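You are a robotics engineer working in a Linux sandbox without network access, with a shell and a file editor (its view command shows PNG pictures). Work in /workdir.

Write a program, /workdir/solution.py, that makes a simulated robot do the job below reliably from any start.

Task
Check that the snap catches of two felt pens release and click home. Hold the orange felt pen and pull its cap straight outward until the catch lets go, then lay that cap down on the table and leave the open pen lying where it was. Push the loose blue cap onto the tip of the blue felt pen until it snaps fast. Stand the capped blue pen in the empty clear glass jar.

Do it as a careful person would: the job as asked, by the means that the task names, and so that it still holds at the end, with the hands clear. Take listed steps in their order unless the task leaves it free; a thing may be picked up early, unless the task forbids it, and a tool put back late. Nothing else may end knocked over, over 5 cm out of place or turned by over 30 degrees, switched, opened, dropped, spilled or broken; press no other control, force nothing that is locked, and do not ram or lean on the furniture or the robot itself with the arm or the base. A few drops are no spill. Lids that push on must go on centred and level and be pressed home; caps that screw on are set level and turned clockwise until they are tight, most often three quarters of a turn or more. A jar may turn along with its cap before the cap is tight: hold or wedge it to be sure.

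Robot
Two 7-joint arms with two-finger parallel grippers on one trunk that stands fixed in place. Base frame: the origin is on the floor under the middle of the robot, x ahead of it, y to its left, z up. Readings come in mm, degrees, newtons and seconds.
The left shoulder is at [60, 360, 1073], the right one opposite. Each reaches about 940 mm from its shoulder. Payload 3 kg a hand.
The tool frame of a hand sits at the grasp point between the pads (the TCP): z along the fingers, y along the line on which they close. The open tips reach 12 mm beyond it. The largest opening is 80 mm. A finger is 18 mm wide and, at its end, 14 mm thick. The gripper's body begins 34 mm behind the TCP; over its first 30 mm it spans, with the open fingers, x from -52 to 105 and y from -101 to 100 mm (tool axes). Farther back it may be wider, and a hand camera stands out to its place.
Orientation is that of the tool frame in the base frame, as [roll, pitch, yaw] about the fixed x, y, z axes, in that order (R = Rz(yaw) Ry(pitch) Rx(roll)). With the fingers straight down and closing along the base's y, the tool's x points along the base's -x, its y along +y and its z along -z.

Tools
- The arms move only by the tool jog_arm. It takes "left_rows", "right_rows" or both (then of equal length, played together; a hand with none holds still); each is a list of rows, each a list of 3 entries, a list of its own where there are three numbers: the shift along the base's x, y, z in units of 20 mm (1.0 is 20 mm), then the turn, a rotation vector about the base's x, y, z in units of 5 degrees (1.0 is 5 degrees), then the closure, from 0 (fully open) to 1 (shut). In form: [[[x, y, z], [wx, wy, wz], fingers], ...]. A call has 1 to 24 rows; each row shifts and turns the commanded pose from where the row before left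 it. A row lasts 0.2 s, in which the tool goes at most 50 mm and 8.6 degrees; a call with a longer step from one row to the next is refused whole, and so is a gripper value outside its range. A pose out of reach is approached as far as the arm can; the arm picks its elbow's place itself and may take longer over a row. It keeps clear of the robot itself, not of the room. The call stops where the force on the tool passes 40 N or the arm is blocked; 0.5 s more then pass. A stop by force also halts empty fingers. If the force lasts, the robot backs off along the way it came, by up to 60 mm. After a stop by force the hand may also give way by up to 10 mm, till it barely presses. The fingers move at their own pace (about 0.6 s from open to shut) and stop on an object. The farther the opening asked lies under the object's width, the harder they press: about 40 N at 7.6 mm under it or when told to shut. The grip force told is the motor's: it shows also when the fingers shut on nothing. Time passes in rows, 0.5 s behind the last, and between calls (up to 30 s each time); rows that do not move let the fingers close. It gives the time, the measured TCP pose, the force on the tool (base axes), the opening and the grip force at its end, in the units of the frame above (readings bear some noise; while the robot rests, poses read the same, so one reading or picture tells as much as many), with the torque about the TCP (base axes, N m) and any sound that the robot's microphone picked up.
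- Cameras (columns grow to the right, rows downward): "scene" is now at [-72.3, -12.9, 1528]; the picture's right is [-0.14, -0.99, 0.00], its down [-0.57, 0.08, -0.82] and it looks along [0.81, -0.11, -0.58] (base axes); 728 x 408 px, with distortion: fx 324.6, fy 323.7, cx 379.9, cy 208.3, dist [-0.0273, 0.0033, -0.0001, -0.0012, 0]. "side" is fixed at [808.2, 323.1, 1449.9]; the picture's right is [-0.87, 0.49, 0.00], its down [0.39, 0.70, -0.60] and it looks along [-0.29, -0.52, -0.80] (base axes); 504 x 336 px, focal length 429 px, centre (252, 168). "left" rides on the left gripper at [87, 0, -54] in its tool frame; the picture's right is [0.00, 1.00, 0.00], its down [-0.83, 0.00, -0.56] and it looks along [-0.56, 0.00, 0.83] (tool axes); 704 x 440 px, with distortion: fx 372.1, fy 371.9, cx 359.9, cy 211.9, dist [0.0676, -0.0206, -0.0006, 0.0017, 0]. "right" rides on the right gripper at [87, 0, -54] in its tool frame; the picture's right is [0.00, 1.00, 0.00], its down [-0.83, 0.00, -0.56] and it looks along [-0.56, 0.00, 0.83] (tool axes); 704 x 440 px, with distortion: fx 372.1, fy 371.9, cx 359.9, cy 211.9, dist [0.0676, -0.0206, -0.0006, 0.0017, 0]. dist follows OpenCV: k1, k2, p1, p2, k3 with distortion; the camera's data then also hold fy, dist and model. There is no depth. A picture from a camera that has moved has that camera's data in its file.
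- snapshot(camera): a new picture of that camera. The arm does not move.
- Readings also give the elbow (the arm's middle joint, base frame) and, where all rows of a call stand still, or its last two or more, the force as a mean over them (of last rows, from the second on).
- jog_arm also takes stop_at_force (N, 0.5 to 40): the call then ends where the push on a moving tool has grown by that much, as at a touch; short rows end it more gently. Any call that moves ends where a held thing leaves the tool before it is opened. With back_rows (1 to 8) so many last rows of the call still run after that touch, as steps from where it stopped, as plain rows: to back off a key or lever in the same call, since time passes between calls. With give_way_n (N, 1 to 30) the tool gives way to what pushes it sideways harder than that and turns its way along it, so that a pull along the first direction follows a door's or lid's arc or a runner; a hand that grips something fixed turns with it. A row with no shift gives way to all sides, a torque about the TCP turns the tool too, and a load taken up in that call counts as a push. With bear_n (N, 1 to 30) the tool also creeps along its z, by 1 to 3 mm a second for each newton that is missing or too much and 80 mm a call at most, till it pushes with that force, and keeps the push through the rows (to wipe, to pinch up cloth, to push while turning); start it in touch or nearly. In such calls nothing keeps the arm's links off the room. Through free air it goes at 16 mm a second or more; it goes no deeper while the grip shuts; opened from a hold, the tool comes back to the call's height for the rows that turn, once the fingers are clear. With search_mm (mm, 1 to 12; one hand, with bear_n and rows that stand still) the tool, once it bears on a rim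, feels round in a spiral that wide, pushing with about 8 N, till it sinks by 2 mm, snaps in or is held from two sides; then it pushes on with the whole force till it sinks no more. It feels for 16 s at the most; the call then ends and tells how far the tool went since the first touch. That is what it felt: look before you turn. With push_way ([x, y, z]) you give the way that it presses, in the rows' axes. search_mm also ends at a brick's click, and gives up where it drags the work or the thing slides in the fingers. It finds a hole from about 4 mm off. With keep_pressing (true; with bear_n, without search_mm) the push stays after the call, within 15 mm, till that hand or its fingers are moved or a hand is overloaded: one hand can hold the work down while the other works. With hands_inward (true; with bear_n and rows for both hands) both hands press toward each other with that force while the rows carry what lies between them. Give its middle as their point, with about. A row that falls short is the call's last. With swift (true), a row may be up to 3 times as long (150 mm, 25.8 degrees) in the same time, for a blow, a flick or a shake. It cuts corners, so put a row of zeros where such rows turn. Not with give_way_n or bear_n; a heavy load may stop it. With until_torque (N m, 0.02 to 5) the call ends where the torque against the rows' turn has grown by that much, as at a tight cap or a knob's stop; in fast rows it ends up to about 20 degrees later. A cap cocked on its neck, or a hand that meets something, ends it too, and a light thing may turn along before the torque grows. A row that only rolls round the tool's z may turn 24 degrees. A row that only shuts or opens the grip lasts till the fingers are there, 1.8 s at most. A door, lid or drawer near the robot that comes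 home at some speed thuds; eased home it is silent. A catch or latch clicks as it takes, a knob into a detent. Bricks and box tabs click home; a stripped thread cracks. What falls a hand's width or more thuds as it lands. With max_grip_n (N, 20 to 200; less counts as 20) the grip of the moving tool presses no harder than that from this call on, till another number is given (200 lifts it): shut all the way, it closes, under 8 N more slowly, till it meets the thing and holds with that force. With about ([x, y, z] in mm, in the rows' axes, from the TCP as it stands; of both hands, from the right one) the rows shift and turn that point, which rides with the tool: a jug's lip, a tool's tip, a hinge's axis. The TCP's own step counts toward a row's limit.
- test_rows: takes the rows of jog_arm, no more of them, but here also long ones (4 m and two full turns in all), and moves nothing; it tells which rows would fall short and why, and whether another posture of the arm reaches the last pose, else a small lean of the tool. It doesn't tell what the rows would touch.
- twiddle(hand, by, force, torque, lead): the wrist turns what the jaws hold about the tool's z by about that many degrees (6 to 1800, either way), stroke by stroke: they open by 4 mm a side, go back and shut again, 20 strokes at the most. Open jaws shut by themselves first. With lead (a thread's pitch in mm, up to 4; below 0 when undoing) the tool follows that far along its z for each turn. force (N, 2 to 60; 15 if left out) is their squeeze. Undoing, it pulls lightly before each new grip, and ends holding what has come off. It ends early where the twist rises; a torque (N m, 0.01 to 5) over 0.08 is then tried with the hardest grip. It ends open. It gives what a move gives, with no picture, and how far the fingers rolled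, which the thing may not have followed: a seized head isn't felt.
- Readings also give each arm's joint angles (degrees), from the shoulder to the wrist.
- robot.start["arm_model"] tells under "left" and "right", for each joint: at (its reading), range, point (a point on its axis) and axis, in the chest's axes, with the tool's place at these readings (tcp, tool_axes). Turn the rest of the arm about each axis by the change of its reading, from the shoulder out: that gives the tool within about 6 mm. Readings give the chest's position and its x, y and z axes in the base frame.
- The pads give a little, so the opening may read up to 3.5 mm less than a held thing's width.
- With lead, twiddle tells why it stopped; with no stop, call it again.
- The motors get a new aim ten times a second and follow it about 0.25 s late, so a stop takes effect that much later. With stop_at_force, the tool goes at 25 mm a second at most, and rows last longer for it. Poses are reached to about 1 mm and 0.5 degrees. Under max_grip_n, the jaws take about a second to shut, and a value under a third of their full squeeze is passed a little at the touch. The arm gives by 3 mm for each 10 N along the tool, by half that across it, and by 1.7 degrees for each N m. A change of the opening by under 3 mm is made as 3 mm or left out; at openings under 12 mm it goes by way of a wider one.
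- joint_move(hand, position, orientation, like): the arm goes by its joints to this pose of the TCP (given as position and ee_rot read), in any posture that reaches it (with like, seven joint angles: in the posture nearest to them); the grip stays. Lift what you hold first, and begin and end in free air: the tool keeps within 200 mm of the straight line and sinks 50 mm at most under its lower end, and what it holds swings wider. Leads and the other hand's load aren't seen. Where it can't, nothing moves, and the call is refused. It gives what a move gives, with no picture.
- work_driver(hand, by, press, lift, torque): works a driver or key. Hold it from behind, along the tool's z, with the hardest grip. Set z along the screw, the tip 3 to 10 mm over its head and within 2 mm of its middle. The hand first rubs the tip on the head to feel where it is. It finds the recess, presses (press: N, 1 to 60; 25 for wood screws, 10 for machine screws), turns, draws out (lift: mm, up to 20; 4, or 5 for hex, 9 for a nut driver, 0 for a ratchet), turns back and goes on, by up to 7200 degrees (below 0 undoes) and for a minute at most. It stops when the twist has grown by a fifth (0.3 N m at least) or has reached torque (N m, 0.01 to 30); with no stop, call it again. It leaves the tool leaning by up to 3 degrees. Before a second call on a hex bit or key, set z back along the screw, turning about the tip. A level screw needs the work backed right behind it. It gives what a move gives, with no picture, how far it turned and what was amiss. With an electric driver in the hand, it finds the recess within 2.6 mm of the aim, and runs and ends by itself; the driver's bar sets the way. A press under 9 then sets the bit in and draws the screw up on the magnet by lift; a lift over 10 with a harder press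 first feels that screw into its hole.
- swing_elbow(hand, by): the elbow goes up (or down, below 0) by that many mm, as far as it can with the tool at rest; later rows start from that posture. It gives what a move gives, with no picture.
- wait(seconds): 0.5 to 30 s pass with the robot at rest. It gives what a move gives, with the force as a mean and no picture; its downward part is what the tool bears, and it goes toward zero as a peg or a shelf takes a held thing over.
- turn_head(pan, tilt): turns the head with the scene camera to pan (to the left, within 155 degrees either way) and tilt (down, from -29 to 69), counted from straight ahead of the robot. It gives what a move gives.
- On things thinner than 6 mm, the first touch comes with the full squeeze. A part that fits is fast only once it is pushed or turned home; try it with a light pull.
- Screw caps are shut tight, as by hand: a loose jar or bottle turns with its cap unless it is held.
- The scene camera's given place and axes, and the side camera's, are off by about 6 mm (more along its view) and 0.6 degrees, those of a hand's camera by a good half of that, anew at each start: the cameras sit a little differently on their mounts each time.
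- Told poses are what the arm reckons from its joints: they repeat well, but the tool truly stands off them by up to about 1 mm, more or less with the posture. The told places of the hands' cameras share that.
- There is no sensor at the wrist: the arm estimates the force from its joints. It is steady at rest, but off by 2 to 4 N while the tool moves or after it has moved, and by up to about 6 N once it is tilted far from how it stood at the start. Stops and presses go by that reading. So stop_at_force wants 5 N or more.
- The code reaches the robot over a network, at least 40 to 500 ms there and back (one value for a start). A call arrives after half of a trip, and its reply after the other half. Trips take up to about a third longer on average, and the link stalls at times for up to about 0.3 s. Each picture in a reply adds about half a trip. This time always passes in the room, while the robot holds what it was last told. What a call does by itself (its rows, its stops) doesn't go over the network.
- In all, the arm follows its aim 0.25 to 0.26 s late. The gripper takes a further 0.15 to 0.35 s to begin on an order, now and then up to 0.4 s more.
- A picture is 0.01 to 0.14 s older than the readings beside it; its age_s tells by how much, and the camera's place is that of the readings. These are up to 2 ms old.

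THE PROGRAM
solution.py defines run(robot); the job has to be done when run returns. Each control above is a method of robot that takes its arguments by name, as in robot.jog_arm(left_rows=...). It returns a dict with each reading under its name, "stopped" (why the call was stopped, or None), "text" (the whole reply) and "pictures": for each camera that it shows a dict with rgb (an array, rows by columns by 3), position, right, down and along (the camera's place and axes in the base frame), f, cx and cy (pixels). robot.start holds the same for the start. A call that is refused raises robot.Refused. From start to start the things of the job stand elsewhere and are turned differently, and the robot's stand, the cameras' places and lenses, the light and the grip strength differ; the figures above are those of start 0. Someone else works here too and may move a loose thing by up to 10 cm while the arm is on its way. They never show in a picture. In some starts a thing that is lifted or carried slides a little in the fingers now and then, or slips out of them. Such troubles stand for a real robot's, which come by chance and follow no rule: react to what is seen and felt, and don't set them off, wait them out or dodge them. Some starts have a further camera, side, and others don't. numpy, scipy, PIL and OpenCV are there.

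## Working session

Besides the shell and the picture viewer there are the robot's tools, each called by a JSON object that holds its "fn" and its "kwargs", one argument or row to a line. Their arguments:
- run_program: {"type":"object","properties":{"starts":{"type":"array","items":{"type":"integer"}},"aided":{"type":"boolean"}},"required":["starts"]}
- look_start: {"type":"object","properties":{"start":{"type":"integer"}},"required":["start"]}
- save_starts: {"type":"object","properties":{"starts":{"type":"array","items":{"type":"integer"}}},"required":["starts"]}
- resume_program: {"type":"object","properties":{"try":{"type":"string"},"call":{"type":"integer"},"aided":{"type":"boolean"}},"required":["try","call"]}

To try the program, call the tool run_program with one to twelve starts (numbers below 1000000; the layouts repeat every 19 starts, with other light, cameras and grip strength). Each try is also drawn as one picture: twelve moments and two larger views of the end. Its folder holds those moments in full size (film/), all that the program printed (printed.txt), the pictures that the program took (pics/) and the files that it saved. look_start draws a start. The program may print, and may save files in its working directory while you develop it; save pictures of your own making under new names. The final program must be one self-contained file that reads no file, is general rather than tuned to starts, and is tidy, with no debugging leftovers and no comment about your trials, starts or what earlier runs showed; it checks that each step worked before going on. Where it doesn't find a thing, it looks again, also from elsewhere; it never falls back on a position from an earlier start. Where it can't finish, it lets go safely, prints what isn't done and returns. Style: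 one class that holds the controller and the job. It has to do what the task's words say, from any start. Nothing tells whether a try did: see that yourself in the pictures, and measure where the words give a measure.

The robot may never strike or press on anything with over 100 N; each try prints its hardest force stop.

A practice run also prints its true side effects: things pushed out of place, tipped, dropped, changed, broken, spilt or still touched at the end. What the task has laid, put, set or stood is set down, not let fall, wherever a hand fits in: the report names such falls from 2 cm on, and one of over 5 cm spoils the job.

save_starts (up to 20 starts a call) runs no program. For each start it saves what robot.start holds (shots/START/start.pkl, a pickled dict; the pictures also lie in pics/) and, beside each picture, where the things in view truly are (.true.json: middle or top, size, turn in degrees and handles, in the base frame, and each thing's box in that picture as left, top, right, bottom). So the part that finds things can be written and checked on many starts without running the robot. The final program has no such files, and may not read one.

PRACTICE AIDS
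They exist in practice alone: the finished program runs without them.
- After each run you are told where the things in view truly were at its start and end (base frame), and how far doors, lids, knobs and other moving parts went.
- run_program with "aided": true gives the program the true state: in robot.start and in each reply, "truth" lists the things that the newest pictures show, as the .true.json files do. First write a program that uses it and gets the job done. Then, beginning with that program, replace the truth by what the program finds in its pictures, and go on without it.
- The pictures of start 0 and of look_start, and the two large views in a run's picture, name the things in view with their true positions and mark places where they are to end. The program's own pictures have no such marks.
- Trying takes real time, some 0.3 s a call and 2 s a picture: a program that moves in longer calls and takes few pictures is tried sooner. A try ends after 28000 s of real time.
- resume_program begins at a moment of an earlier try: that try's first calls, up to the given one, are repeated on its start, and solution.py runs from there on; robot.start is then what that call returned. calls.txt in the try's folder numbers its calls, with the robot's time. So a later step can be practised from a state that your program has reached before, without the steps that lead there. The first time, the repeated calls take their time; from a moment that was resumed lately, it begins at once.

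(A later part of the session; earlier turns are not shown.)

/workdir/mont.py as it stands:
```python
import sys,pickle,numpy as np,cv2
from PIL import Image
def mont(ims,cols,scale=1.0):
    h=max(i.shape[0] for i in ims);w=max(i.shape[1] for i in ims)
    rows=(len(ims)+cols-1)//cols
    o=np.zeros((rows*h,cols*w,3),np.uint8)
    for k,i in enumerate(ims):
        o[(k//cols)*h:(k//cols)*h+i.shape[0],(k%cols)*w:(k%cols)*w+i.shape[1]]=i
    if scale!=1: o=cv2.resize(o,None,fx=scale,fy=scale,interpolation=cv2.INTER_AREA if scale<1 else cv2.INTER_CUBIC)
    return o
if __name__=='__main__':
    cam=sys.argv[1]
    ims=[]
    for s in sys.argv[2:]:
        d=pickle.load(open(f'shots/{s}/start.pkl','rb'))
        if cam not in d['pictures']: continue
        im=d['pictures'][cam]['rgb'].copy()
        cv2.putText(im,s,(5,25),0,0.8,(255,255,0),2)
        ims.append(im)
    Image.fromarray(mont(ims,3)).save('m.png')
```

```bash
cd /workdir; ls runs | tail -14; ls runs/019_start55; cut -c1-230 runs/019_start55/log.txt | head -150
```

```text
018_start54
018_start59
019_start38
019_start39
019_start41
019_start42
019_start43
019_start44
019_start45
019_start48
019_start51
019_start52
019_start55
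019_start78
calls.txt
film
film.png
log.txt
look001.pkl
look002.pkl
look003.pkl
look004.pkl
look007.pkl
look010.pkl
look014.pkl
look017.pkl
look023.pkl
look031.pkl
look032.pkl
look034.pkl
look045.pkl
look051.pkl
look056.pkl
look062.pkl
look065.pkl
look068.pkl
look073.pkl
look076.pkl
look082.pkl
look090.pkl
look093.pkl
look099.pkl
look102.pkl
look108.pkl
look111.pkl
look117.pkl
look123.pkl
look126.pkl
look132.pkl
look149.pkl
look152.pkl
look157.pkl
look163.pkl
look168.pkl
look171.pkl
look177.pkl
look196.pkl
look202.pkl
look205.pkl
look208.pkl
look213.pkl
look216.pkl
look222.pkl
look225.pkl
look231.pkl
look236.pkl
look239.pkl
look245.pkl
look264.pkl
look267.pkl
look272.pkl
look278.pkl
look283.pkl
look286.pkl
look292.pkl
look313.pkl
look316.pkl
look322.pkl
look328.pkl
look334.pkl
look337.pkl
look343.pkl
look362.pkl
look368.pkl
look371.pkl
look374.pkl
look379.pkl
look382.pkl
look388.pkl
look391.pkl
look397.pkl
look402.pkl
look405.pkl
look411.pkl
pics
printed.txt
solution.py
[   0.0 #0 cpu    0] >> find_table
[   0.0 #4 cpu    4]    detect orange pen 1.0 at [667.7 147.  726.5] ax [-1.   -0.06 -0.  ]
[   0.0 #4 cpu    4] >> survey
[   6.0 #6 cpu    4]    travel left to a free place cost 0.0 (min 0.0) [562. 124. 965.] z [ 0.  0. -1.] x [-1.  0. -0.] d 477 bend 88 q7 25 q [ 14   9  11 124  -2  47  27]
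[   8.0 #9 cpu    4]    travel right to a free place cost 0.0 (min 0.0) [ 543. -121.  992.] z [-0. -0. -1.] x [-1.  0.  0.] d 468 bend 91 q7 26 q [ 14   4  13 126  -1  50  28]
[   8.0 #10 cpu    5]    detect jar 0.65 at [ 789.2 -122.3  764.7] ax [-0. -0.  1.]
[   8.0 #10 cpu    5]    detect orange pen 1.0 at [668.3 147.3 727.1] ax [-1.   -0.05 -0.  ]
[   8.0 #10 cpu    6]    detect blue pen 0.99 at [ 667.2 -150.1  725.4] ax [-1.  0.  0.]
[   8.0 #10 cpu    6]    detect blue cap 1.0 at [650.8 -79.3 738.9] ax [-0.  0.  1.]
[   8.0 #10 cpu    6] >> pull_cap_off
[   8.0 #10 cpu    6] >> pick left orange pen
[  13.5 #13 cpu    6]    travel left to the orange pen cost 1.6 (min 1.6) [685. 148. 833.] z [-0.01  0.   -1.  ] x [-1.   -0.05  0.01] d 574 bend 73 q7 21 q [ 13  38   7 101  -6  42  25]
[  13.5 #14 cpu    6]    there True orange pen at [667.2 146.6 726.7] ax [-1.   -0.05  0.  ] table 719.5
[  14.8 #16 cpu    6]    travel left to the orange pen cost 1.6 (min 1.6) [683. 148. 778.] z [ 0.  0. -1.] x [-1.   -0.05 -0.  ] d 576 bend 68 q7 22 q [ 14  43   6 101  -7  36  26]
[  14.8 #17 cpu    7]    there True orange pen at [667.2 146.  727.3] ax [-1.   -0.05 -0.  ] table 719.0
[  20.6 #21 cpu    7]    seized left 12.5 31.0 off [ 0.1 -0.  -1.   0.  -0.1  0.1]
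[  22.0 #23 cpu    7]    inspect left orange pen sup 0.89 change [ 0.6  0.1 -1.6  0.   0.3  0.2] at [666.5 145.4 772.9] ax [-1.   -0.05  0.  ]
[  22.0 #23 cpu    7] >> meet left
[  24.9 #25 cpu    8]    travel right to a free place cost 0.0 (min 0.0) [ 668. -285.  900.] z [-0.  0. -1.] x [-1. -0.  0.] d 526 bend 80 q7 7 q [  3  24   4 113  -2  44   8]
[  27.1 #27 cpu    8]    travel left to meet the other cost 3.8 (min 3.8) [718.   5. 847.] z [-0.09 -0.81 -0.58] x [-0.99  0.01  0.14] d 624 bend 69 q7 -3 q [-13  61  44  86  27  40  -6]
[  31.6 #30 cpu    8]    travel right to the orange pen cost 2.3 (min 2.3) [658. -46. 890.] z [-0.08  0.78 -0.62] x [-0.99  0.01  0.14] d 548 bend 71 q7 0 q [-11  40  34 105  48  42 -18]
[  31.6 #31 cpu    8]    inspect left orange pen sup 0.72 change [ 0.2 -0.  -0.2 -0.   0.1 -0.1] at [702.2   1.4 845.2] ax [-0.99  0.01  0.15]
[  31.6 #32 cpu    8]    sight right [ 0.6 -0.4 -0.6 -0.1  0.1 -0.7] at [702.8   0.6 844.5] ax [-0.99  0.02  0.15]
[  33.4 #34 cpu    8]    sight right [ 1.1 -0.3 -0.1 -0.1  0.3 -0.4] at [702.8   0.4 844.9] ax [-0.99  0.02  0.15]
[  39.3 #38 cpu    8]    seized right 15.0 31.1 off [-0.  -0.4 -0.4  0.  -0.2  0.2]
[  39.3 #39 cpu    8]    stopped None heard pop
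[  43.3 #39 cpu    8]    shift 40.0 [-0.3, 2.4, -1.9] [1.9, 1.1, -0.8]
[  44.5 #40 cpu    9] >> put_down right
[  48.3 #42 cpu    9]    travel left to a free place cost 0.0 (min 0.0) [669. 316. 790.] z [-0.01 -0.   -1.  ] x [-1.    0.    0.01] d 529 bend 69 q7 4 q [ -4  36   8 112  -8  32  10]
[  53.8 #44 cpu    9]    travel right to set the orange cap down cost 2.9 (min 2.9) [666.  27. 778.] z [-0. -0. -1.] x [ 0.87 -0.5  -0.  ] d 638 bend 69 q7 -117 q [  17   55   20   81  -23   48 -105]
[  53.8 #45 cpu    9]    inspect right orange cap sup 1.00 change [-0.4 -0.   0.6 -0.  -0.3 -0.1] at [666.3  26.2 770.9] ax [ 0.87 -0.5  -0.01]
[  54.8 #46 cpu    9] >> lower right
[  56.6 #48 cpu    9]    stopped stopped in row 10 (right hand): the force on the tool changed by as much as was asked; the commanded pose now lies on the row's line, as far along as the tool got heard None
[  59.2 #48 cpu    9]    let go right [667.7  26.2 735.1] [-0.9, -0.9, 1.2] [650.9  35.9 727.7]
[  61.8 #51 cpu    9]    there True orange cap at [673.5  33.9 727.6] ax [ 0.88 -0.48 -0.  ] table 719.6
[  61.8 #51 cpu    9] >> put_down left
[  66.7 #53 cpu    9]    travel right to a free place cost 0.0 (min 0.0) [ 667. -141.  899.] z [ 0.01 -0.   -1.  ] x [-1.    0.   -0.01] d 557 bend 79 q7 20 q [ 24  28  -5 106   3  46  18]
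[  68.7 #55 cpu    9]    travel left to set the orange pen down cost 1.5 (min 1.5) [683. 146. 776.] z [ 0.01  0.   -1.  ] x [-1.   -0.05 -0.01] d 576 bend 67 q7 22 q [ 12  44   7 100  -9  36  27]
[  68.7 #56 cpu    9]    inspect left orange pen sup 0.78 change [-2.  -0.1  0.6  0.  -1.  -0. ] at [669.3 145.4 771.5] ax [-1.   -0.05 -0.02]
[  69.8 #57 cpu    9] >> lower left
[  71.6 #59 cpu    9]    stopped stopped in row 7 (left hand): the force on the tool changed by as much as was asked; the commanded pose now lies on the row's line, as far along as the tool got heard None
[  73.7 #59 cpu    9]    let go left [681.7 146.9 733.1] [0.3, 0.8, -0.4] [636.  144.5 728. ]
[  76.4 #62 cpu    9]    there True orange pen at [666.3 146.2 727.1] ax [-1.   -0.05 -0.  ] table 719.6
[  76.4 #62 cpu   10] >> survey
[  78.1 #64 cpu   10]    travel right to a free place cost 0.0 (min 0.0) [ 570. -122.  971.] z [ 0.01  0.   -1.  ] x [-1.   -0.   -0.01] d 485 bend 88 q7 25 q [ 29   9  -4 122   1  48  25]
[  80.1 #67 cpu   10]    travel left to a free place cost 0.0 (min 0.0) [553. 117. 977.] z [ 0.01 -0.01 -1.  ] x [-1.    0.   -0.01] d 472 bend 88 q7 26 q [ 13   7  13 125  -2  48  28]
[  80.1 #68 cpu   10]    detect jar 0.63 at [ 788.6 -122.5  765.4] ax [-0. -0.  1.]
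[  80.1 #68 cpu   11]    detect blue pen 1.0 at [ 667.3 -149.6  725.8] ax [-1.    0.01  0.  ]
[  80.1 #68 cpu   11]    detect blue cap 1.0 at [651.1 -79.1 739.1] ax [-0.  0.  1.]
[  80.1 #68 cpu   11] >> push_cap_on
[  80.1 #68 cpu   12] >> pick left blue cap
[  84.2 #70 cpu   12]    travel right to a free place cost 0.0 (min 0.0) [ 668. -322.  900.] z [-0.  0. -1.] x [-1. -0.  0.] d 522 bend 79 q7 3 q [ 12  23  -9 114   6  43   0]
[  87.2 #72 cpu   12]    travel left to the blue cap cost 11.2 (min 11.2) [640. -32. 833.] z [ 0.13 -0.48 -0.87] x [-0.22  0.84 -0.49] d 550 bend 49 q7 -61 q [  0  46  34 107  -2  14 -52]
[  87.2 #73 cpu   12]    there True blue cap at [652.9 -84.2 737.6] ax [-0. -0.  1.] table 720.1
[  88.7 #75 cpu   12]    travel left to the blue cap cost 10.7 (min 10.7) [647. -62. 785.] z [ 0.13 -0.49 -0.86] x [-0.23  0.83 -0.5 ] d 580 bend 45 q7 -61 q [  5  54  31 100  -3  12 -51]
[  88.7 #76 cpu   12]    there True blue cap at [651.1 -81.8 740. ] ax [-0. -0.  1.] table 720.1
[  94.2 #80 cpu   12]    seized left 16.0 30.8 off [ 0.5 -0.7 -0.4  0.2  0.3  0.3]
[  95.6 #82 cpu   12]    inspect left blue cap sup 0.82 change [ 1.6  0.2 -1.7 -0.  -0.3  0. ] at [651.2 -79.8 785. ] ax [0. 0. 1.]
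[  95.6 #82 cpu   12] >> pick right blue pen
[  95.6 #84 cpu   12]    stopped stopped in row 12 (left hand): the held thing left the tool; the commanded pose is now the measured one heard None
Setback: the blue cap slipped out of the left hand.
[  99.1 #84 cpu   12] >> recover
[  99.1 #84 cpu   12]    let go left [668.4 136.8 790. ] [-0.9, 0.6, -0.6] 
[ 101.6 #86 cpu   12]    let go right [ 668.  -322.   899.9] [0.0, -0.7, 0.1] 
[ 103.0 #87 cpu   12] >> survey
[ 104.7 #89 cpu   12]    travel left to a free place cost 0.0 (min 0.0) [570. 144. 965.] z [ 0. -0. -1.] x [-1.  0. -0.] d 476 bend 87 q7 23 q [ 28   8  -5 124   1  47  22]
[ 106.7 #92 cpu   12]    travel right to a free place cost 0.0 (min 0.0) [ 562. -120.  989.] z [ 0. -0. -1.] x [-1.  0. -0.] d 484 bend 90 q7 26 q [ 27   7  -1 123   0  50  26]
[ 106.7 #93 cpu   13]    detect jar 0.7 at [ 787.4 -122.4  766. ] ax [-0.  0.  1.]
[ 106.7 #93 cpu   13]    detect blue pen 0.99 at [ 667.  -149.4  725.8] ax [-1.    0.01  0.  ]
[ 106.7 #93 cpu   14]    detect blue cap 0.98 at [690.7 124.4 729.3] ax [ 1.    0.04 -0.  ]
[ 106.7 #93 cpu   14] >> push_cap_on
[ 106.7 #93 cpu   14] >> pick left blue pen
[ 111.4 #95 cpu   14]    travel right to a free place cost 0.0 (min 0.0) [ 669. -443.  899.] z [-0.  0. -1.] x [-1.  0.  0.] d 528 bend 80 q7 -8 q [  3  24 -11 113   7  44 -12]
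[ 117.6 #98 cpu   14]    travel left to the blue pen cost 12.3 (min 12.3) [ 638. -153.  831.] z [ 0.17  0.   -0.99] x [0.99 0.   0.17] d 661 bend 65 q7 -134 q [  28   56   21   72  -32   50 -121]
[ 117.6 #99 cpu   15]    there True blue pen at [ 665.6 -152.4  725.1] ax [-1.  0. -0.] table 720.1
[ 118.9 #101 cpu   15]    travel left to the blue pen cost 10.0 (min 10.0) [ 644. -153.  777.] z [ 0.17 -0.   -0.98] x [ 0.98 -0.01  0.17] d 671 bend 61 q7 -134 q [  29   63   20   68  -33   47 -121]
[ 118.9 #102 cpu   15]    there True blue pen at [ 666.1 -151.7  726.7] ax [-1.  0. -0.] table 718.1
[ 124.5 #106 cpu   15]    seized left 12.2 31.5 off [ 0.1 -0.   0.1  0.   0.  -0.1]
[ 125.8 #108 cpu   15]    inspect left blue pen sup 0.84 change [ 0.1  0.  -0.2 -0.  -1.7  0. ] at [ 665.7 -152.7  771.3] ax [-1.    0.    0.03]
[ 125.8 #108 cpu   15] >> regrip blue pen
[ 125.8 #108 cpu   16] >> put_down left
[ 128.8 #110 cpu   16]    travel left to set the blue pen down cost 2.1 (min 2.1) [654. -40. 780.] z [ 0.21 -0.01 -0.98] x [ 0.98 -0.    0.21] d 602 bend 57 q7 -141 q [  20   50   16   92  -35   33 -122]
[ 128.8 #111 cpu   16]    inspect left blue pen sup 0.84 change [ 0.1  0.1 -0.3 -0.  -1.   0.2] at [668.1 -40.5 771.6] ax [-1.    0.    0.01]
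[ 129.9 #112 cpu   16] >> lower left
[ 131.7 #114 cpu   16]    stopped stopped in row 10 (left hand): the force on the tool changed by as much as was asked; the commanded pose now lies on the row's line, as far along as the tool got heard None
[ 134.4 #114 cpu   16]    let go left [653.9 -40.6 735.5] [1.2, 1.0, 0.0] [636.8 -40.8 727.1]
[ 137.1 #117 cpu   16]    there True blue pen at [668.9 -47.1 728.1] ax [-1.  0.  0.] table 719.7
[ 137.1 #117 cpu   16] >> pick right blue pen
[ 143.6 #120 cpu   16]    travel left to a free place cost 0.0 (min 0.0) [668. 242. 902.] z [-0.01  0.   -1.  ] x [-1.   -0.    0.01] d 533 bend 80 q7 11 q [ 22  25 -11 111   6  45   7]
[ 146.5 #122 cpu   16]    travel right to the blue pen cost 1.8 (min 1.8) [692. -46. 835.] z [-0. -0. -1.] x [-1.  0.  0.] d 619 bend 74 q7 27 q [29 44 -3 88  3 48 25]
[ 146.5 #123 cpu   16]    there True blue pen at [668.9 -46.2 726.5] ax [-1.  0. -0.] table 721.1
[ 147.8 #125 cpu   16]    travel right to the blue pen cost 1.8 (min 1.8) [691. -47. 778.] z [ 0.01  0.   -1.  ] x [-1.    0.   -0.01] d 622 bend 68 q7 27 q [29 50 -3 87  3 42 25]
[ 147.8 #126 cpu   17]    there True blue pen at [669.4 -46.2 726.9] ax [-1.  0. -0.] table 719.5
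[ 153.3 #130 cpu   17]    seized right 12.5 31.1 off [-0.5 -0.3 -0.1  0.2  0.3  0.3]
[ 154.7 #132 cpu   17]    inspect right blue pen sup 0.78 change [-0.8  0.3  1.2 -0.  -0.7  0.1] at [670.4 -46.7 772.2] ax [-1.   -0.   -0.01]
[ 154.7 #132 cpu   17] >> pick left blue cap
[ 157.3 #134 cpu   17]    travel right to a free place cost 0.0 (min 0.0) [ 668. -171.  788.] z [ 0. -0. -1.] x [-1.  0. -0.] d 553 bend 68 q7 18 q [ 21  39  -3 107   4  34  15]
Setback: the left hand found no way to the blue cap.
[ 157.3 #134 cpu   17] >> recover
[ 157.3 #134 cpu   17]    let go left [667.9 242.  901. ] [-0.5, 0.3, -1.4] 
[ 158.7 #135 cpu   17] >> disentangle left
[ 167.9 #146 cpu   17] >> survey
[ 169.4 #148 cpu   17]    travel left to a free place cost 0.0 (min 0.0) [566. 118. 980.] z [ 0. -0. -1.] x [-1.  0. -0.] d 486 bend 89 q7 26 q [ 15   8  11 122  -2  49  27]
[ 169.4 #149 cpu   18]    detect jar 0.67 at [ 790.1 -119.7  763.9] ax [-0. -0.  1.]
[ 169.4 #149 cpu   18]    detect blue cap 1.0 at [693.8 124.4 726.3] ax [ 1.    0.04 -0.  ]
[ 171.5 #151 cpu   18]    travel left to a free place cost 1.0 (min 1.0) [ 591.  -58. 1012.] z [ 0. -0. -1.] x [-1.  0. -0.] d 606 bend 89 q7 38 q [26 26 14 92 -7 63 42]
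[ 171.5 #152 cpu   18]    detect blue cap 1.0 at [693.7 127.3 726.2] ax [ 1.    0.04 -0.  ]
[ 171.5 #152 cpu   18] >> push_cap_on
[ 171.5 #152 cpu   18] >> regrip blue pen
[ 171.5 #152 cpu   19] >> put_down right
[ 175.2 #154 cpu   19]    travel left to a free place cost 0.0 (min 0.0) [667. 260. 899.] z [-0.   -0.01 -1.  ] x [-1.    0.01  0.  ] d 528 bend 79 q7 9 q [  4  24   6 113  -3  43  11]
[ 179.4 #156 cpu   19]    travel right to set the blue pen down cost 2.0 (min 2.0) [687. -31. 780.] z [-0.    0.01 -1.  ] x [-0.87  0.5   0.01] d 626 bend 69 q7 57 q [32 51 -5 86  6 44 54]
[ 179.4 #157 cpu   19]    inspect right blue pen sup 0.73 change [-0.6  0.   2.8  0.  -2.   0.1] at [669.2 -20.5 771.4] ax [-0.87  0.5  -0.04]
[ 180.5 #158 cpu   19] >> lower right
[ 183.1 #160 cpu   19]    stopped stopped in row 8 (right hand): the force on the tool changed by as much as was asked; the commanded pose now lies on the row's line, as far along as the tool got heard None
[ 185.3 #160 cpu   19]    let go right [686.2 -31.  734.5] [-0.3, -1.1, 1.1] [640.3  -4.4 726.4]
[ 187.8 #163 cpu   19]    there True blue pen at [668.2 -18.5 726.5] ax [-0.87  0.5  -0.  ] table 719.9
[ 187.8 #163 cpu   19] >> pick left blue pen
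[ 190.4 #165 cpu   19]    travel right to a free place cost 0.0 (min 0.0) [ 667. -318.  898.] z [ 0.  0. -1.] x [-1.  0. -0.] d 521 bend 79 q7 4 q [  8  23  -4 114   3  42   2]
[ 192.6 #167 cpu   19]    travel left to the blue pen cost 2.8 (min 2.8) [688. -29. 834.] z [-0.    0.01 -1.  ] x [-0.87  0.5   0.  ] d 652 bend 74 q7 2 q [ 23  51  12  77 -12  53   8]
[ 192.6 #168 cpu   19]    there True blue pen at [668.8 -17.8 726.4] ax [-0.87  0.5  -0.  ] table 719.5
[ 193.9 #170 cpu   19]    travel left to the blue pen cost 2.6 (min 2.6) [689. -29. 778.] z [ 0.   -0.01 -1.  ] x [-0.86  0.51 -0.01] d 656 bend 68 q7 1 q [ 23  57  12  75 -13  49   8]
[ 193.9 #171 cpu   19]    there True blue pen at [668.7 -17.7 726.5] ax [-0.87  0.5  -0.  ] table 719.4
[ 199.6 #175 cpu   19]    seized left 12.5 30.7 off [ 0.4 -0.1 -0.4 -0.1 -0.2  0.2]
[ 201.0 #177 cpu   20]    inspect left blue pen sup 0.74 change [-0.6 -0.1  1.2 -0.  -1.   0. ] at [669.7 -18.6 769.6] ax [-0.87  0.5  -0.02]
[ 201.0 #177 cpu   20] >> pick right blue cap
[ 206.0 #179 cpu   20]    travel left to a free place cost 0.0 (min 0.0) [668. 399. 789.] z [-0. -0. -1.] x [-1.  0.  0.] d 528 bend 68 q7 -4 q [ -7  36   4 113  -3  32  -2]
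Setback: the right hand found no way to the blue cap.
[ 206.0 #179 cpu   20] >> recover
[ 206.0 #179 cpu   20]    let go right [ 667.7 -318.9  898.4] [-0.1, -1.8, 0.3] 
[ 207.3 #180 cpu   20] >> disentangle right
[ 216.0 #193 cpu   20] >> unload left
[ 216.0 #193 cpu   20] >> put_down left
[ 221.1 #195 cpu   21]    travel left to set the blue pen down cost 1.7 (min 1.7) [649. -30. 780.] z [ 0.02  0.01 -1.  ] x [0.87 0.5  0.02] d 623 bend 68 q7 -116 q [ 11  55  28  86 -34  47 -98]
[ 221.1 #196 cpu   21]    inspect left blue pen sup 0.74 change [ 0.4  0.2 -0.8 -0.  -2.   0.2] at [668.8 -19.7 774.6] ax [ 0.87  0.5  -0.03]
[ 222.3 #197 cpu   21] >> lower left
[ 224.1 #199 cpu   21]    stopped stopped in row 8 (left hand): the force on the tool changed by as much as was asked; the commanded pose now lies on the row's line, as far along as the tool got heard None
[ 226.3 #199 cpu   21]    let go left [649.3 -31.4 733.1] [1.0, 0.2, 1.1] [696.2  -4.3 728.9]
[ 228.9 #202 cpu   21]    there True blue pen at [670.4 -21.3 726.4] ax [ 0.87  0.49 -0.  ] table 719.5
[ 228.9 #202 cpu   21] >> survey
[ 233.7 #204 cpu   21]    travel left to a free place cost 0.0 (min 0.0) [554. 129. 985.] z [ 0.01  0.   -1.  ] x [-1.   -0.01 -0.01] d 471 bend 90 q7 26 q [ 12   5  14 126  -2  49  27]
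[ 235.8 #207 cpu   21]    travel right to a free place cost 0.0 (min 0.0) [ 569. -121.  986.] z [ 0.   -0.01 -1.  ] x [-1. -0.  0.] d 490 bend 90 q7 25 q [ 18   8   7 122  -2  51  26]
[ 235.8 #208 cpu   22]    detect jar 0.69 at [ 788.3 -122.1  765.2] ax [-0. -0.  1.]
[ 235.8 #208 cpu   22]    detect blue pen 0.94 at [672.3 -19.2 725.3] ax [0.87 0.5  0.  ]
[ 235.8 #208 cpu   22]    detect blue cap 1.0 at [693.9 124.4 726.1] ax [-1.  0.  0.]
[ 235.8 #208 cpu   22] >> push_cap_on
[ 235.8 #208 cpu   23] >> pick left blue pen
[ 239.7 #210 cpu   23]    travel right to a free place cost 0.0 (min 0.0) [ 668. -321.  899.] z [-0.  0. -1.] x [-1. -0.  0.] d 522 bend 79 q7 4 q [  4  23  -1 114   0  43   3]
[ 244.4 #212 cpu   23]    travel left to the blue pen cost 3.3 (min 3.3) [652. -31. 831.] z [-0.    0.01 -1.  ] x [0.87 0.49 0.  ] d 624 bend 73 q7 -117 q [  10   50   30   86  -29   52 -101]
[ 244.4 #213 cpu   23]    there True blue pen at [670.6 -21.7 726. ] ax [ 0.87  0.49 -0.  ] table 719.4
```

View /workdir/runs/019_start55/film.png

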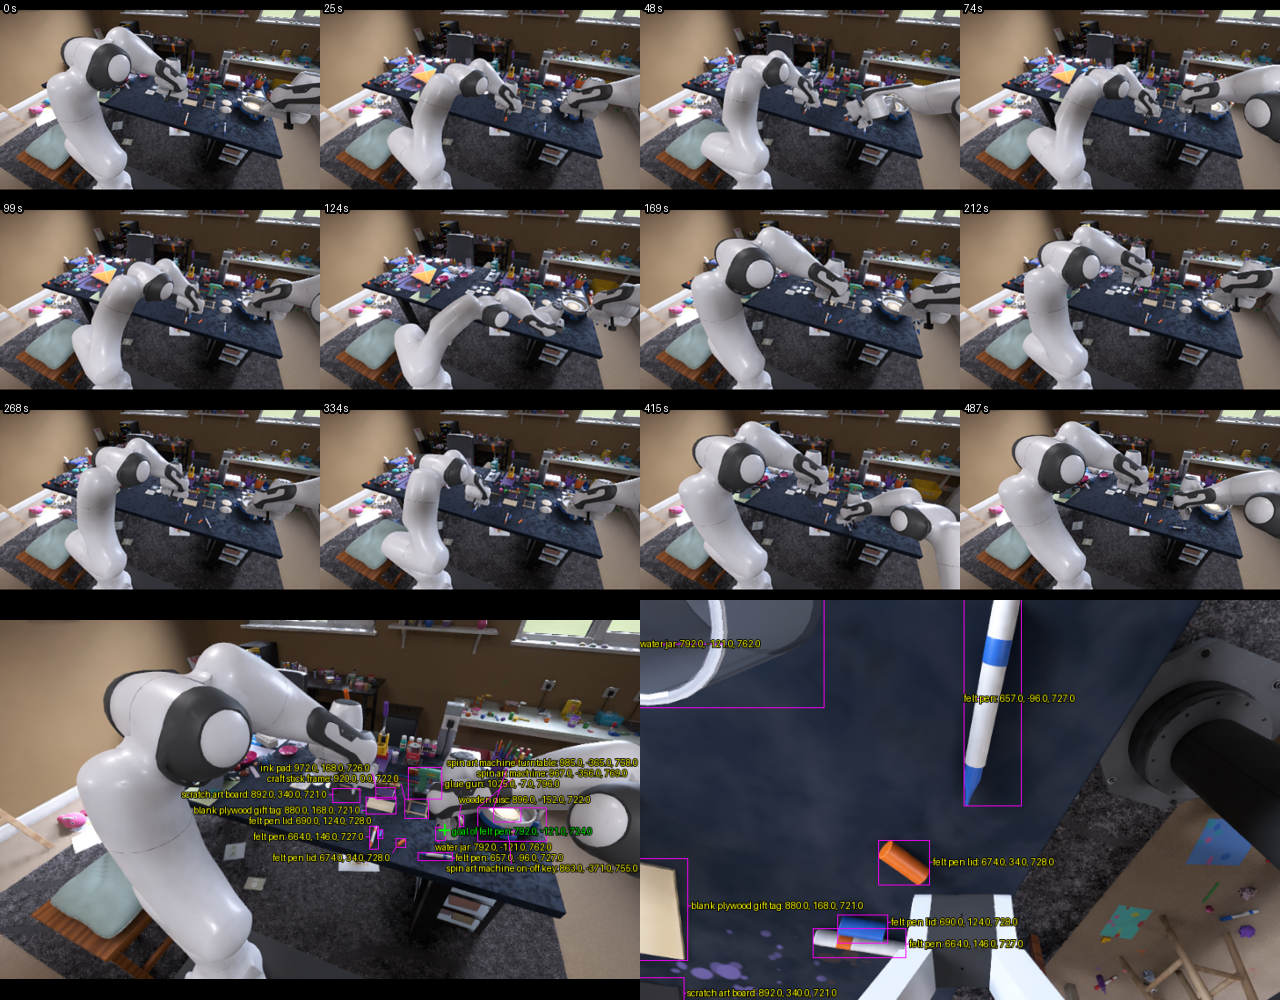

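```bash
cd /workdir; grep -n -B22 -A6 "did not snap" runs/019_start43/log.txt | cut -c1-220; grep -n -B16 -A3 "did not snap" runs/018_start27/log.txt | cut -c1-220; ls runs/019_start55/pics | head -40
```

```text
55-[  81.2 #75 cpu   11]    travel left to the blue cap cost 3.3 (min 3.3) [693. -67. 791.] z [ 0.17 -0.3  -0.94] x [-0.47  0.81 -0.34] d 627 bend 49 q7 -34 q [ 18  55  18  86  -9  24 -26]
56-[  81.2 #76 cpu   11]    there True blue cap at [701.2 -81.  738.3] ax [-0.  0.  1.] table 719.2
57-[  86.9 #80 cpu   11]    seized left 15.9 37.0 off [-0.2 -0.7  0.   0.   0.1 -0.4]
58-[  88.3 #82 cpu   11]    inspect left blue cap sup 0.75 change [ 0.5  0.4 -1.7 -0.2 -0.3  0.1] at [700.6 -80.3 784.3] ax [-0.01  0.    1.  ]
59-[  88.3 #82 cpu   11] >> pick right blue pen
60-[  91.3 #84 cpu   12]    travel left to a free place cost 0.0 (min 0.0) [718. 139. 790.] z [-0.  0. -1.] x [-1.   -0.01  0.  ] d 611 bend 69 q7 19 q [20 47 -1 90  1 42 18]
61-[  93.7 #86 cpu   12]    travel right to the blue pen cost 1.8 (min 1.8) [ 740. -153.  834.] z [-0.  0. -1.] x [-1.  0.  0.] d 624 bend 73 q7 17 q [21 45 -6 87  6 48 14]
62-[  93.7 #87 cpu   12]    there True blue pen at [ 717.4 -150.5  725.8] ax [-1. -0. -0.] table 719.2
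63-[  95.8 #89 cpu   12]    travel right to the blue pen cost 1.8 (min 1.8) [ 739. -149.  776.] z [-0.  0. -1.] x [-1.  0.  0.] d 629 bend 68 q7 17 q [21 52 -5 85  6 44 14]
64-[  95.8 #90 cpu   12]    there True blue pen at [ 717.3 -150.4  725.8] ax [-1. -0. -0.] table 718.8
65-[ 101.1 #94 cpu   12]    seized right 12.3 37.0 off [-0.4  0.4  0.1  0.1  0.1 -0.2]
66-[ 102.5 #96 cpu   12]    inspect right blue pen sup 0.82 change [-0.5  0.2  2.1  0.  -1.2  0. ] at [ 718.8 -150.5  769.5] ax [-1.    0.   -0.02]
67-[ 102.5 #96 cpu   12] >> meet right
68-[ 104.8 #98 cpu   12]    travel left to a free place cost 0.0 (min 0.0) [718. 258. 789.] z [-0.  0. -1.] x [-1. -0.  0.] d 583 bend 69 q7 9 q [10 43 -2 99  2 38  8]
69-[ 107.8 #100 cpu   12]    travel right to meet the other cost 2.9 (min 2.9) [711. -31. 817.] z [-0.14  0.81 -0.57] x [-0.34  0.5   0.8 ] d 626 bend 73 q7 57 q [ 4 55 17 83 54 54 42]
70-[ 112.5 #102 cpu   12]    travel left to the blue pen cost 1.2 (min 1.2) [661.  49. 926.] z [ 0.11 -0.74 -0.67] x [ 0.71  0.53 -0.47] d 517 bend 60 q7 -137 q [ -37   54   65  115   -4   18 -123]
71-[ 112.5 #103 cpu   13]    inspect right blue pen sup 0.82 change [ 0.1  0.  -0.1 -0.   0.1  0.1] at [703.8 -14.4 830.4] ax [-0.34  0.52  0.78]
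72-[ 112.5 #104 cpu   13]    inspect left blue cap sup 0.78 change [-3.9 -0.2  4.7  0.1 -0.5 -0. ] at [662.7  40.1 917.1] ax [-0.33  0.52  0.78]
73-[ 112.5 #104 cpu   13]    sight left [-1.  -0.5  2.6  1.   0.4  0.2] at [702.7 -14.4 832.7] ax [-0.34  0.5   0.8 ]
74-[ 114.2 #106 cpu   13]    inspect left blue cap sup 0.83 change [ 0.  -0.1  0.1  0.   0.8 -0. ] at [670.7  31.9 906.3] ax [-0.35  0.49  0.8 ]
75-[ 114.2 #106 cpu   13]    sight left [-0.2 -1.   3.4  0.9  0.3  0.2] at [702.4 -14.4 833. ] ax [-0.34  0.5   0.8 ]
76-[ 115.3 #108 cpu   13]    stopped stopped in row 6 (left hand): the force on the tool changed by as much as was asked; the commanded pose now lies on the row's line, as far along as the tool got heard None
77:Setback: the blue cap did not snap on.
78-[ 121.0 #109 cpu   13] >> recover
79-[ 121.0 #109 cpu   13] >> survey
80-[ 121.0 #109 cpu   13] >> push_cap_on
81-[ 121.0 #109 cpu   13] >> meet right
82-[ 126.0 #111 cpu   13]    travel left to a free place cost 0.0 (min 0.0) [719. 234. 788.] z [ 0.01  0.   -1.  ] x [-1.    0.01 -0.01] d 586 bend 68 q7 11 q [11 44  0 98  0 38 11]
83-[ 127.0 #113 cpu   13]    travel right to meet the other cost 2.8 (min 2.8) [745. -57. 815.] z [-0.12  0.8  -0.58] x [-0.48  0.47  0.74] d 648 bend 73 q7 48 q [ 3 59 16 75 51 57 36]
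78-[ 128.8 #107 cpu   15] >> pick right blue pen
79-[ 133.9 #109 cpu   15]    travel right to the blue pen cost 3.9 (min 3.9) [758. -90. 834.] z [ 0. -0. -1.] x [ 0.61 -0.79  0.  ] d 660 bend 73 q7 -106 q [ 11  54  15  73 -15  55 -99]
80-[ 133.9 #110 cpu   15]    there True blue pen at [751.7 -83.  726.7] ax [-0.6  0.8 -0. ] table 719.9
81-[ 135.5 #112 cpu   15]    travel right to the blue pen cost 3.1 (min 3.1) [758. -89. 779.] z [-0. -0. -1.] x [ 0.6 -0.8  0. ] d 667 bend 69 q7 -106 q [ 11  60  14  71 -16  52 -99]
82-[ 135.5 #113 cpu   15]    there True blue pen at [750.7 -83.2 726.9] ax [-0.61  0.8  -0.  ] table 719.7
83-[ 141.6 #117 cpu   15]    seized right 12.5 31.6 off [-0.1  0.6 -0.5 -0.1  0.2 -0.1]
84-[ 143.0 #119 cpu   15]    inspect right blue pen sup 0.92 change [-0.2  0.  -4.4 -0.  -4.3 -0.2] at [749.4 -82.8 774.1] ax [-0.61  0.79  0.08]
85-[ 143.0 #119 cpu   15] >> meet right
86-[ 148.3 #121 cpu   16]    travel right to meet the other cost 2.0 (min 2.0) [642. -69. 823.] z [ 0.13  0.6  -0.79] x [ 0.  -0.8 -0.6] d 507 bend 51 q7 -92 q [ -17   45   43  116   28   12 -102]
87-[ 152.4 #123 cpu   16]    travel left to the blue pen cost 1.2 (min 1.2) [641.  34. 905.] z [ 0.01 -0.74 -0.67] x [ 0.46  0.6  -0.65] d 519 bend 64 q7 -120 q [-40  66  69 114 -27  24 -90]
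88-[ 152.4 #124 cpu   16]    inspect right blue pen sup 0.86 change [-0.1  0.1 -1.6  0.  -1.4 -0.1] at [641.6 -60.3 825.9] ax [-0.02  0.73  0.68]
89-[ 152.4 #125 cpu   16]    inspect left blue cap sup 0.95 change [-0.1  0.   0.3 -0.2 -0.3  0. ] at [640.6  26.4 898.3] ax [-0.02  0.75  0.66]
90-[ 152.4 #125 cpu   16]    sight left [-1.7  0.6 -2.  -1.3 -0.8  0.8] at [640.6 -60.3 824.5] ax [-0.04  0.75  0.66]
91-[ 154.7 #127 cpu   17]    inspect left blue cap sup 1.00 change [-0.3 -0.   0.1 -0.  -0.   0. ] at [635.7   8.6 887. ] ax [-0.04  0.75  0.66]
92-[ 154.7 #127 cpu   17]    sight left [-2.5  0.3 -0.9 -1.4 -0.8  0.8] at [640.5 -60.  824.8] ax [-0.04  0.75  0.66]
93-[ 156.0 #129 cpu   17]    stopped stopped in row 6 (left hand): the force on the tool changed by as much as was asked; the commanded pose now lies on the row's line, as far along as the tool got heard None
94:Setback: the blue cap did not snap on.
95-[ 161.8 #130 cpu   17] >> recover
96-[ 161.8 #130 cpu   17] >> survey
97-[ 161.8 #130 cpu   17] >> push_cap_on
000_left.json
000_left.png
000_right.json
000_right.png
000_scene.json
000_scene.png
000_side.json
000_side.png
001_left.json
001_left.png
002_left.json
002_left.png
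003_right.json
003_right.png
004_right.json
004_right.png
008_left.json
008_left.png
011_right.json
011_right.png
016_left.json
016_left.png
019_left.json
019_left.png
026_left.json
026_left.png
036_left.json
036_left.png
037_right.json
037_right.png
039_right.json
039_right.png
054_right.json
054_right.png
061_right.json
061_right.png
067_left.json
067_left.png
074_left.json
074_left.png
```

```bash
cd /workdir; cat t4.py | head -50; sed -n 84,110p runs/019_start43/log.txt | cut -c1-220; head -c 600 runs/019_start43/calls.txt
```

```text
from lk import *
from mont import mont
import sys
# usage: t4.py cols scale run:n ...
ims=[]
for a in sys.argv[3:]:
    r,n=a.split(':'); r=glob.glob(f'runs/{r}')[0]
    j,v,d=load(r,int(n)); im=v.rgb.copy()
    for t in j.things.values():
        h=j.holder(t)
        if h: draw(j,v,t,j.held_pose(h),im,(255,255,0))
        elif t.pose is not None and t in j.resting(): draw(j,v,t,t.pose,im)
    cv2.putText(im,a+' '+d['hand'],(5,20),0,0.6,(255,255,0),2); ims.append(im)
Image.fromarray(mont(ims,int(sys.argv[1]),float(sys.argv[2]))).save('m.png')
[ 131.7 #115 cpu   13]    travel left to the blue pen cost 1.2 (min 1.2) [677.  24. 919.] z [ 0.22 -0.7  -0.68] x [ 0.82  0.51 -0.26] d 526 bend 50 q7 -145 q [ -32   56   61  112  -21   10 -118]
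[ 131.7 #116 cpu   14]    inspect right blue pen sup 0.84 change [ 0.   0.1 -0.  -0.   0.   0.1] at [734.4 -40.3 827.7] ax [-0.48  0.49  0.73]
[ 131.7 #117 cpu   14]    inspect left blue cap sup 1.00 change [ 3.7 -0.1 -4.6  0.1  0.8 -0. ] at [681.3  20.1 912.2] ax [-0.49  0.47  0.73]
[ 131.7 #117 cpu   14]    sight left [-1.4 -0.6  2.3  0.8  0.3  0.3] at [733.  -40.4 829.7] ax [-0.48  0.47  0.74]
[ 133.7 #119 cpu   14]    inspect left blue cap sup 1.00 change [-0.1 -0.   0.1  0.  -1.1 -0. ] at [688.6   3.2 898.2] ax [-0.46  0.49  0.74]
[ 133.7 #119 cpu   14]    sight left [-0.  -1.   3.3  0.7  0.2  0.3] at [733.2 -40.4 829.9] ax [-0.48  0.47  0.74]
[ 139.0 #122 cpu   14]    shift 4.0 [-4.4, 0.2, 3.2] [4.5, 2.6, -0.3]
[ 140.2 #123 cpu   14]    shift 4.0 [-7.2, 2.5, 5.6] [7.6, -0.3, -3.0]
[ 141.4 #124 cpu   14]    shift 4.0 [-9.4, 4.5, 8.9] [9.2, -2.5, -6.0]
[ 141.4 #125 cpu   14]    stopped None heard snap
[ 142.6 #125 cpu   14]    shift 4.0 [-12.6, 5.1, 11.7] [12.3, -3.6, -9.0]
[ 144.0 #126 cpu   14]    shift 9.6 [-4.3, 1.4, 3.9] [5.0, -1.1, -2.5]
[ 144.9 #127 cpu   14]    shift 3.3 [-1.2, -0.1, 1.6] [1.8, 0.7, 0.2]
[ 144.9 #127 cpu   14]    let go right [744.6 -56.2 814.9] [1.8, 0.7, 0.2] 
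[ 147.7 #129 cpu   14] >> stand_in_jar
[ 147.7 #130 cpu   14]    inspect left blue pen sup 0.96 change [ 0.3 -0.1 -0.3  0.1  0.3 -0.1] at [732.7 -39.8 829.9] ax [-0.48  0.47  0.74]
[ 150.8 #132 cpu   14]    travel right to a free place cost 0.0 (min 0.0) [ 718. -230.  899.] z [ 0.  0. -1.] x [-1. -0. -0.] d 584 bend 79 q7 11 q [13 32 -2 99  2 49 10]
[ 156.0 #134 cpu   15]    travel left to set the blue pen down cost 0.7 (min 0.7) [824.  60. 957.] z [ 0.33 -0.11 -0.94] x [-0.88  0.33 -0.35] d 669 bend 60 q7 2 q [19 48  4 70 -6 42  4]
[ 156.0 #135 cpu   15]    inspect left blue pen sup 0.93 change [-2.  -0.   3.   0.   1.2 -0. ] at [827.7  59.3 895. ] ax [ 0.01 -0.01  1.  ]
[ 156.0 #135 cpu   15]    there True jar at [823.7  59.8 762.5] ax [-0. -0.  1.] table 718.8
[ 157.6 #137 cpu   15]    inspect left blue pen sup 0.93 change [-0.6  0.   0.8  0.   0.4 -0. ] at [824.5  59.6 882.5] ax [0.01 0.   1.  ]
[ 157.6 #137 cpu   15]    there True jar at [821.1  60.5 765.3] ax [-0. -0.  1.] table 718.8
[ 159.9 #139 cpu   15]    inspect left blue pen sup 0.94 change [-0.1  0.   0.1 -0.   0.1  0. ] at [820.7  60.  849.8] ax [ 0.01 -0.01  1.  ]
[ 159.9 #139 cpu   15]    there True jar at [819.4  60.9 766.2] ax [-0. -0.  1.] table 718.8
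[ 162.4 #141 cpu   15]    inspect left blue pen sup 0.80 change [-0.   0.   0.   0.  -0.1 -0. ] at [820.2  61.8 811.6] ax [-0. -0.  1.]
[ 162.4 #141 cpu   16]    there True jar at [818.9  61.  765.4] ax [-0. -0.  1.] table 718.8
[ 164.0 #142 cpu   16] >> lower left
1 0.1 s snapshot
2 0.4 s snapshot
3 0.6 s snapshot
4 1.0 s snapshot
5 4.1 s test_rows
6 5.3 s jog_arm
7 5.4 s snapshot
8 5.6 s test_rows
9 6.9 s jog_arm
10 7.0 s snapshot
11 10.7 s jog_arm
12 10.8 s test_rows
13 12.6 s jog_arm
14 12.7 s snapshot
15 13.0 s test_rows
16 13.9 s jog_arm
17 14.1 s snapshot
18 15.0 s jog_arm
19 17.4 s jog_arm
20 18.6 s jog_arm
21 19.8 s jog_arm
22 21.1 s jog_arm
23 21.2 s snapshot
24 22.2 s test_rows
25 23.8 s jog_arm
26 23.9 s test_rows
27 27.1 s jog_arm
28 28.3 s jog_arm
29 28.5 s test_rows
30 30.8 s jog_arm
31 30.9 s snapshot
32 31.3 s snapshot
33 32.8 s jog_arm
```

```bash
cd /workdir; cat lk.py; python3 t4.py 2 1.0 019_start43:104 019_start43:106 019_start43:117 019_start43:119 018_start27:125 018_start27:127
```

```text
import pickle,glob,sys,os,numpy as np
from types import SimpleNamespace as NS
from PIL import Image
exec(open('clean.py').read())
np.set_printoptions(suppress=True,linewidth=200)
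def load(run,n):
    f=f'{run}/look{n:03d}.pkl'; d=pickle.load(open(f,'rb'))
    j=PenJob.__new__(PenJob); j.__dict__.update(d['state']); j.reading=d['reading']; j.views=[]
    st=pickle.load(open('shots/0/start.pkl','rb'))
    j.shoulder={h:np.array([60,360*SIDE[h],1073.]) for h in HANDS}
    pics=sorted(glob.glob(f'{run}/pics/*_{d["hand"]}.png')); looks=[g for g in sorted(glob.glob(f'{run}/look*.pkl')) if pickle.load(open(g,'rb'))['hand']==d['hand']]
    pic=dict(d['pic']); pic['rgb']=np.array(Image.open(pics[1+looks.index(f)]).convert('RGB'))
    v=j.view_of(d['hand'],pic); v.rgb=pic['rgb']
    return j,v,d
def draw(j,v,thing,pose,im=None,col=(0,255,0),k=1):
    if im is None: im=cv2.resize(v.rgb,None,fx=k,fy=k,interpolation=cv2.INTER_CUBIC)
    m=j.outline(thing,carry(np.linalg.inv(pose),v.eye)[0]); P=carry(pose,m[0]); px=j.project(v,P); seen=j.locate(v,P)[2]
    for p,s in zip(px,seen): cv2.circle(im,tuple(np.rint((p+.5)*k-.5).astype(int).tolist()),1 if k==1 else 2,col if s else (255,0,255),-1)
    return im
```

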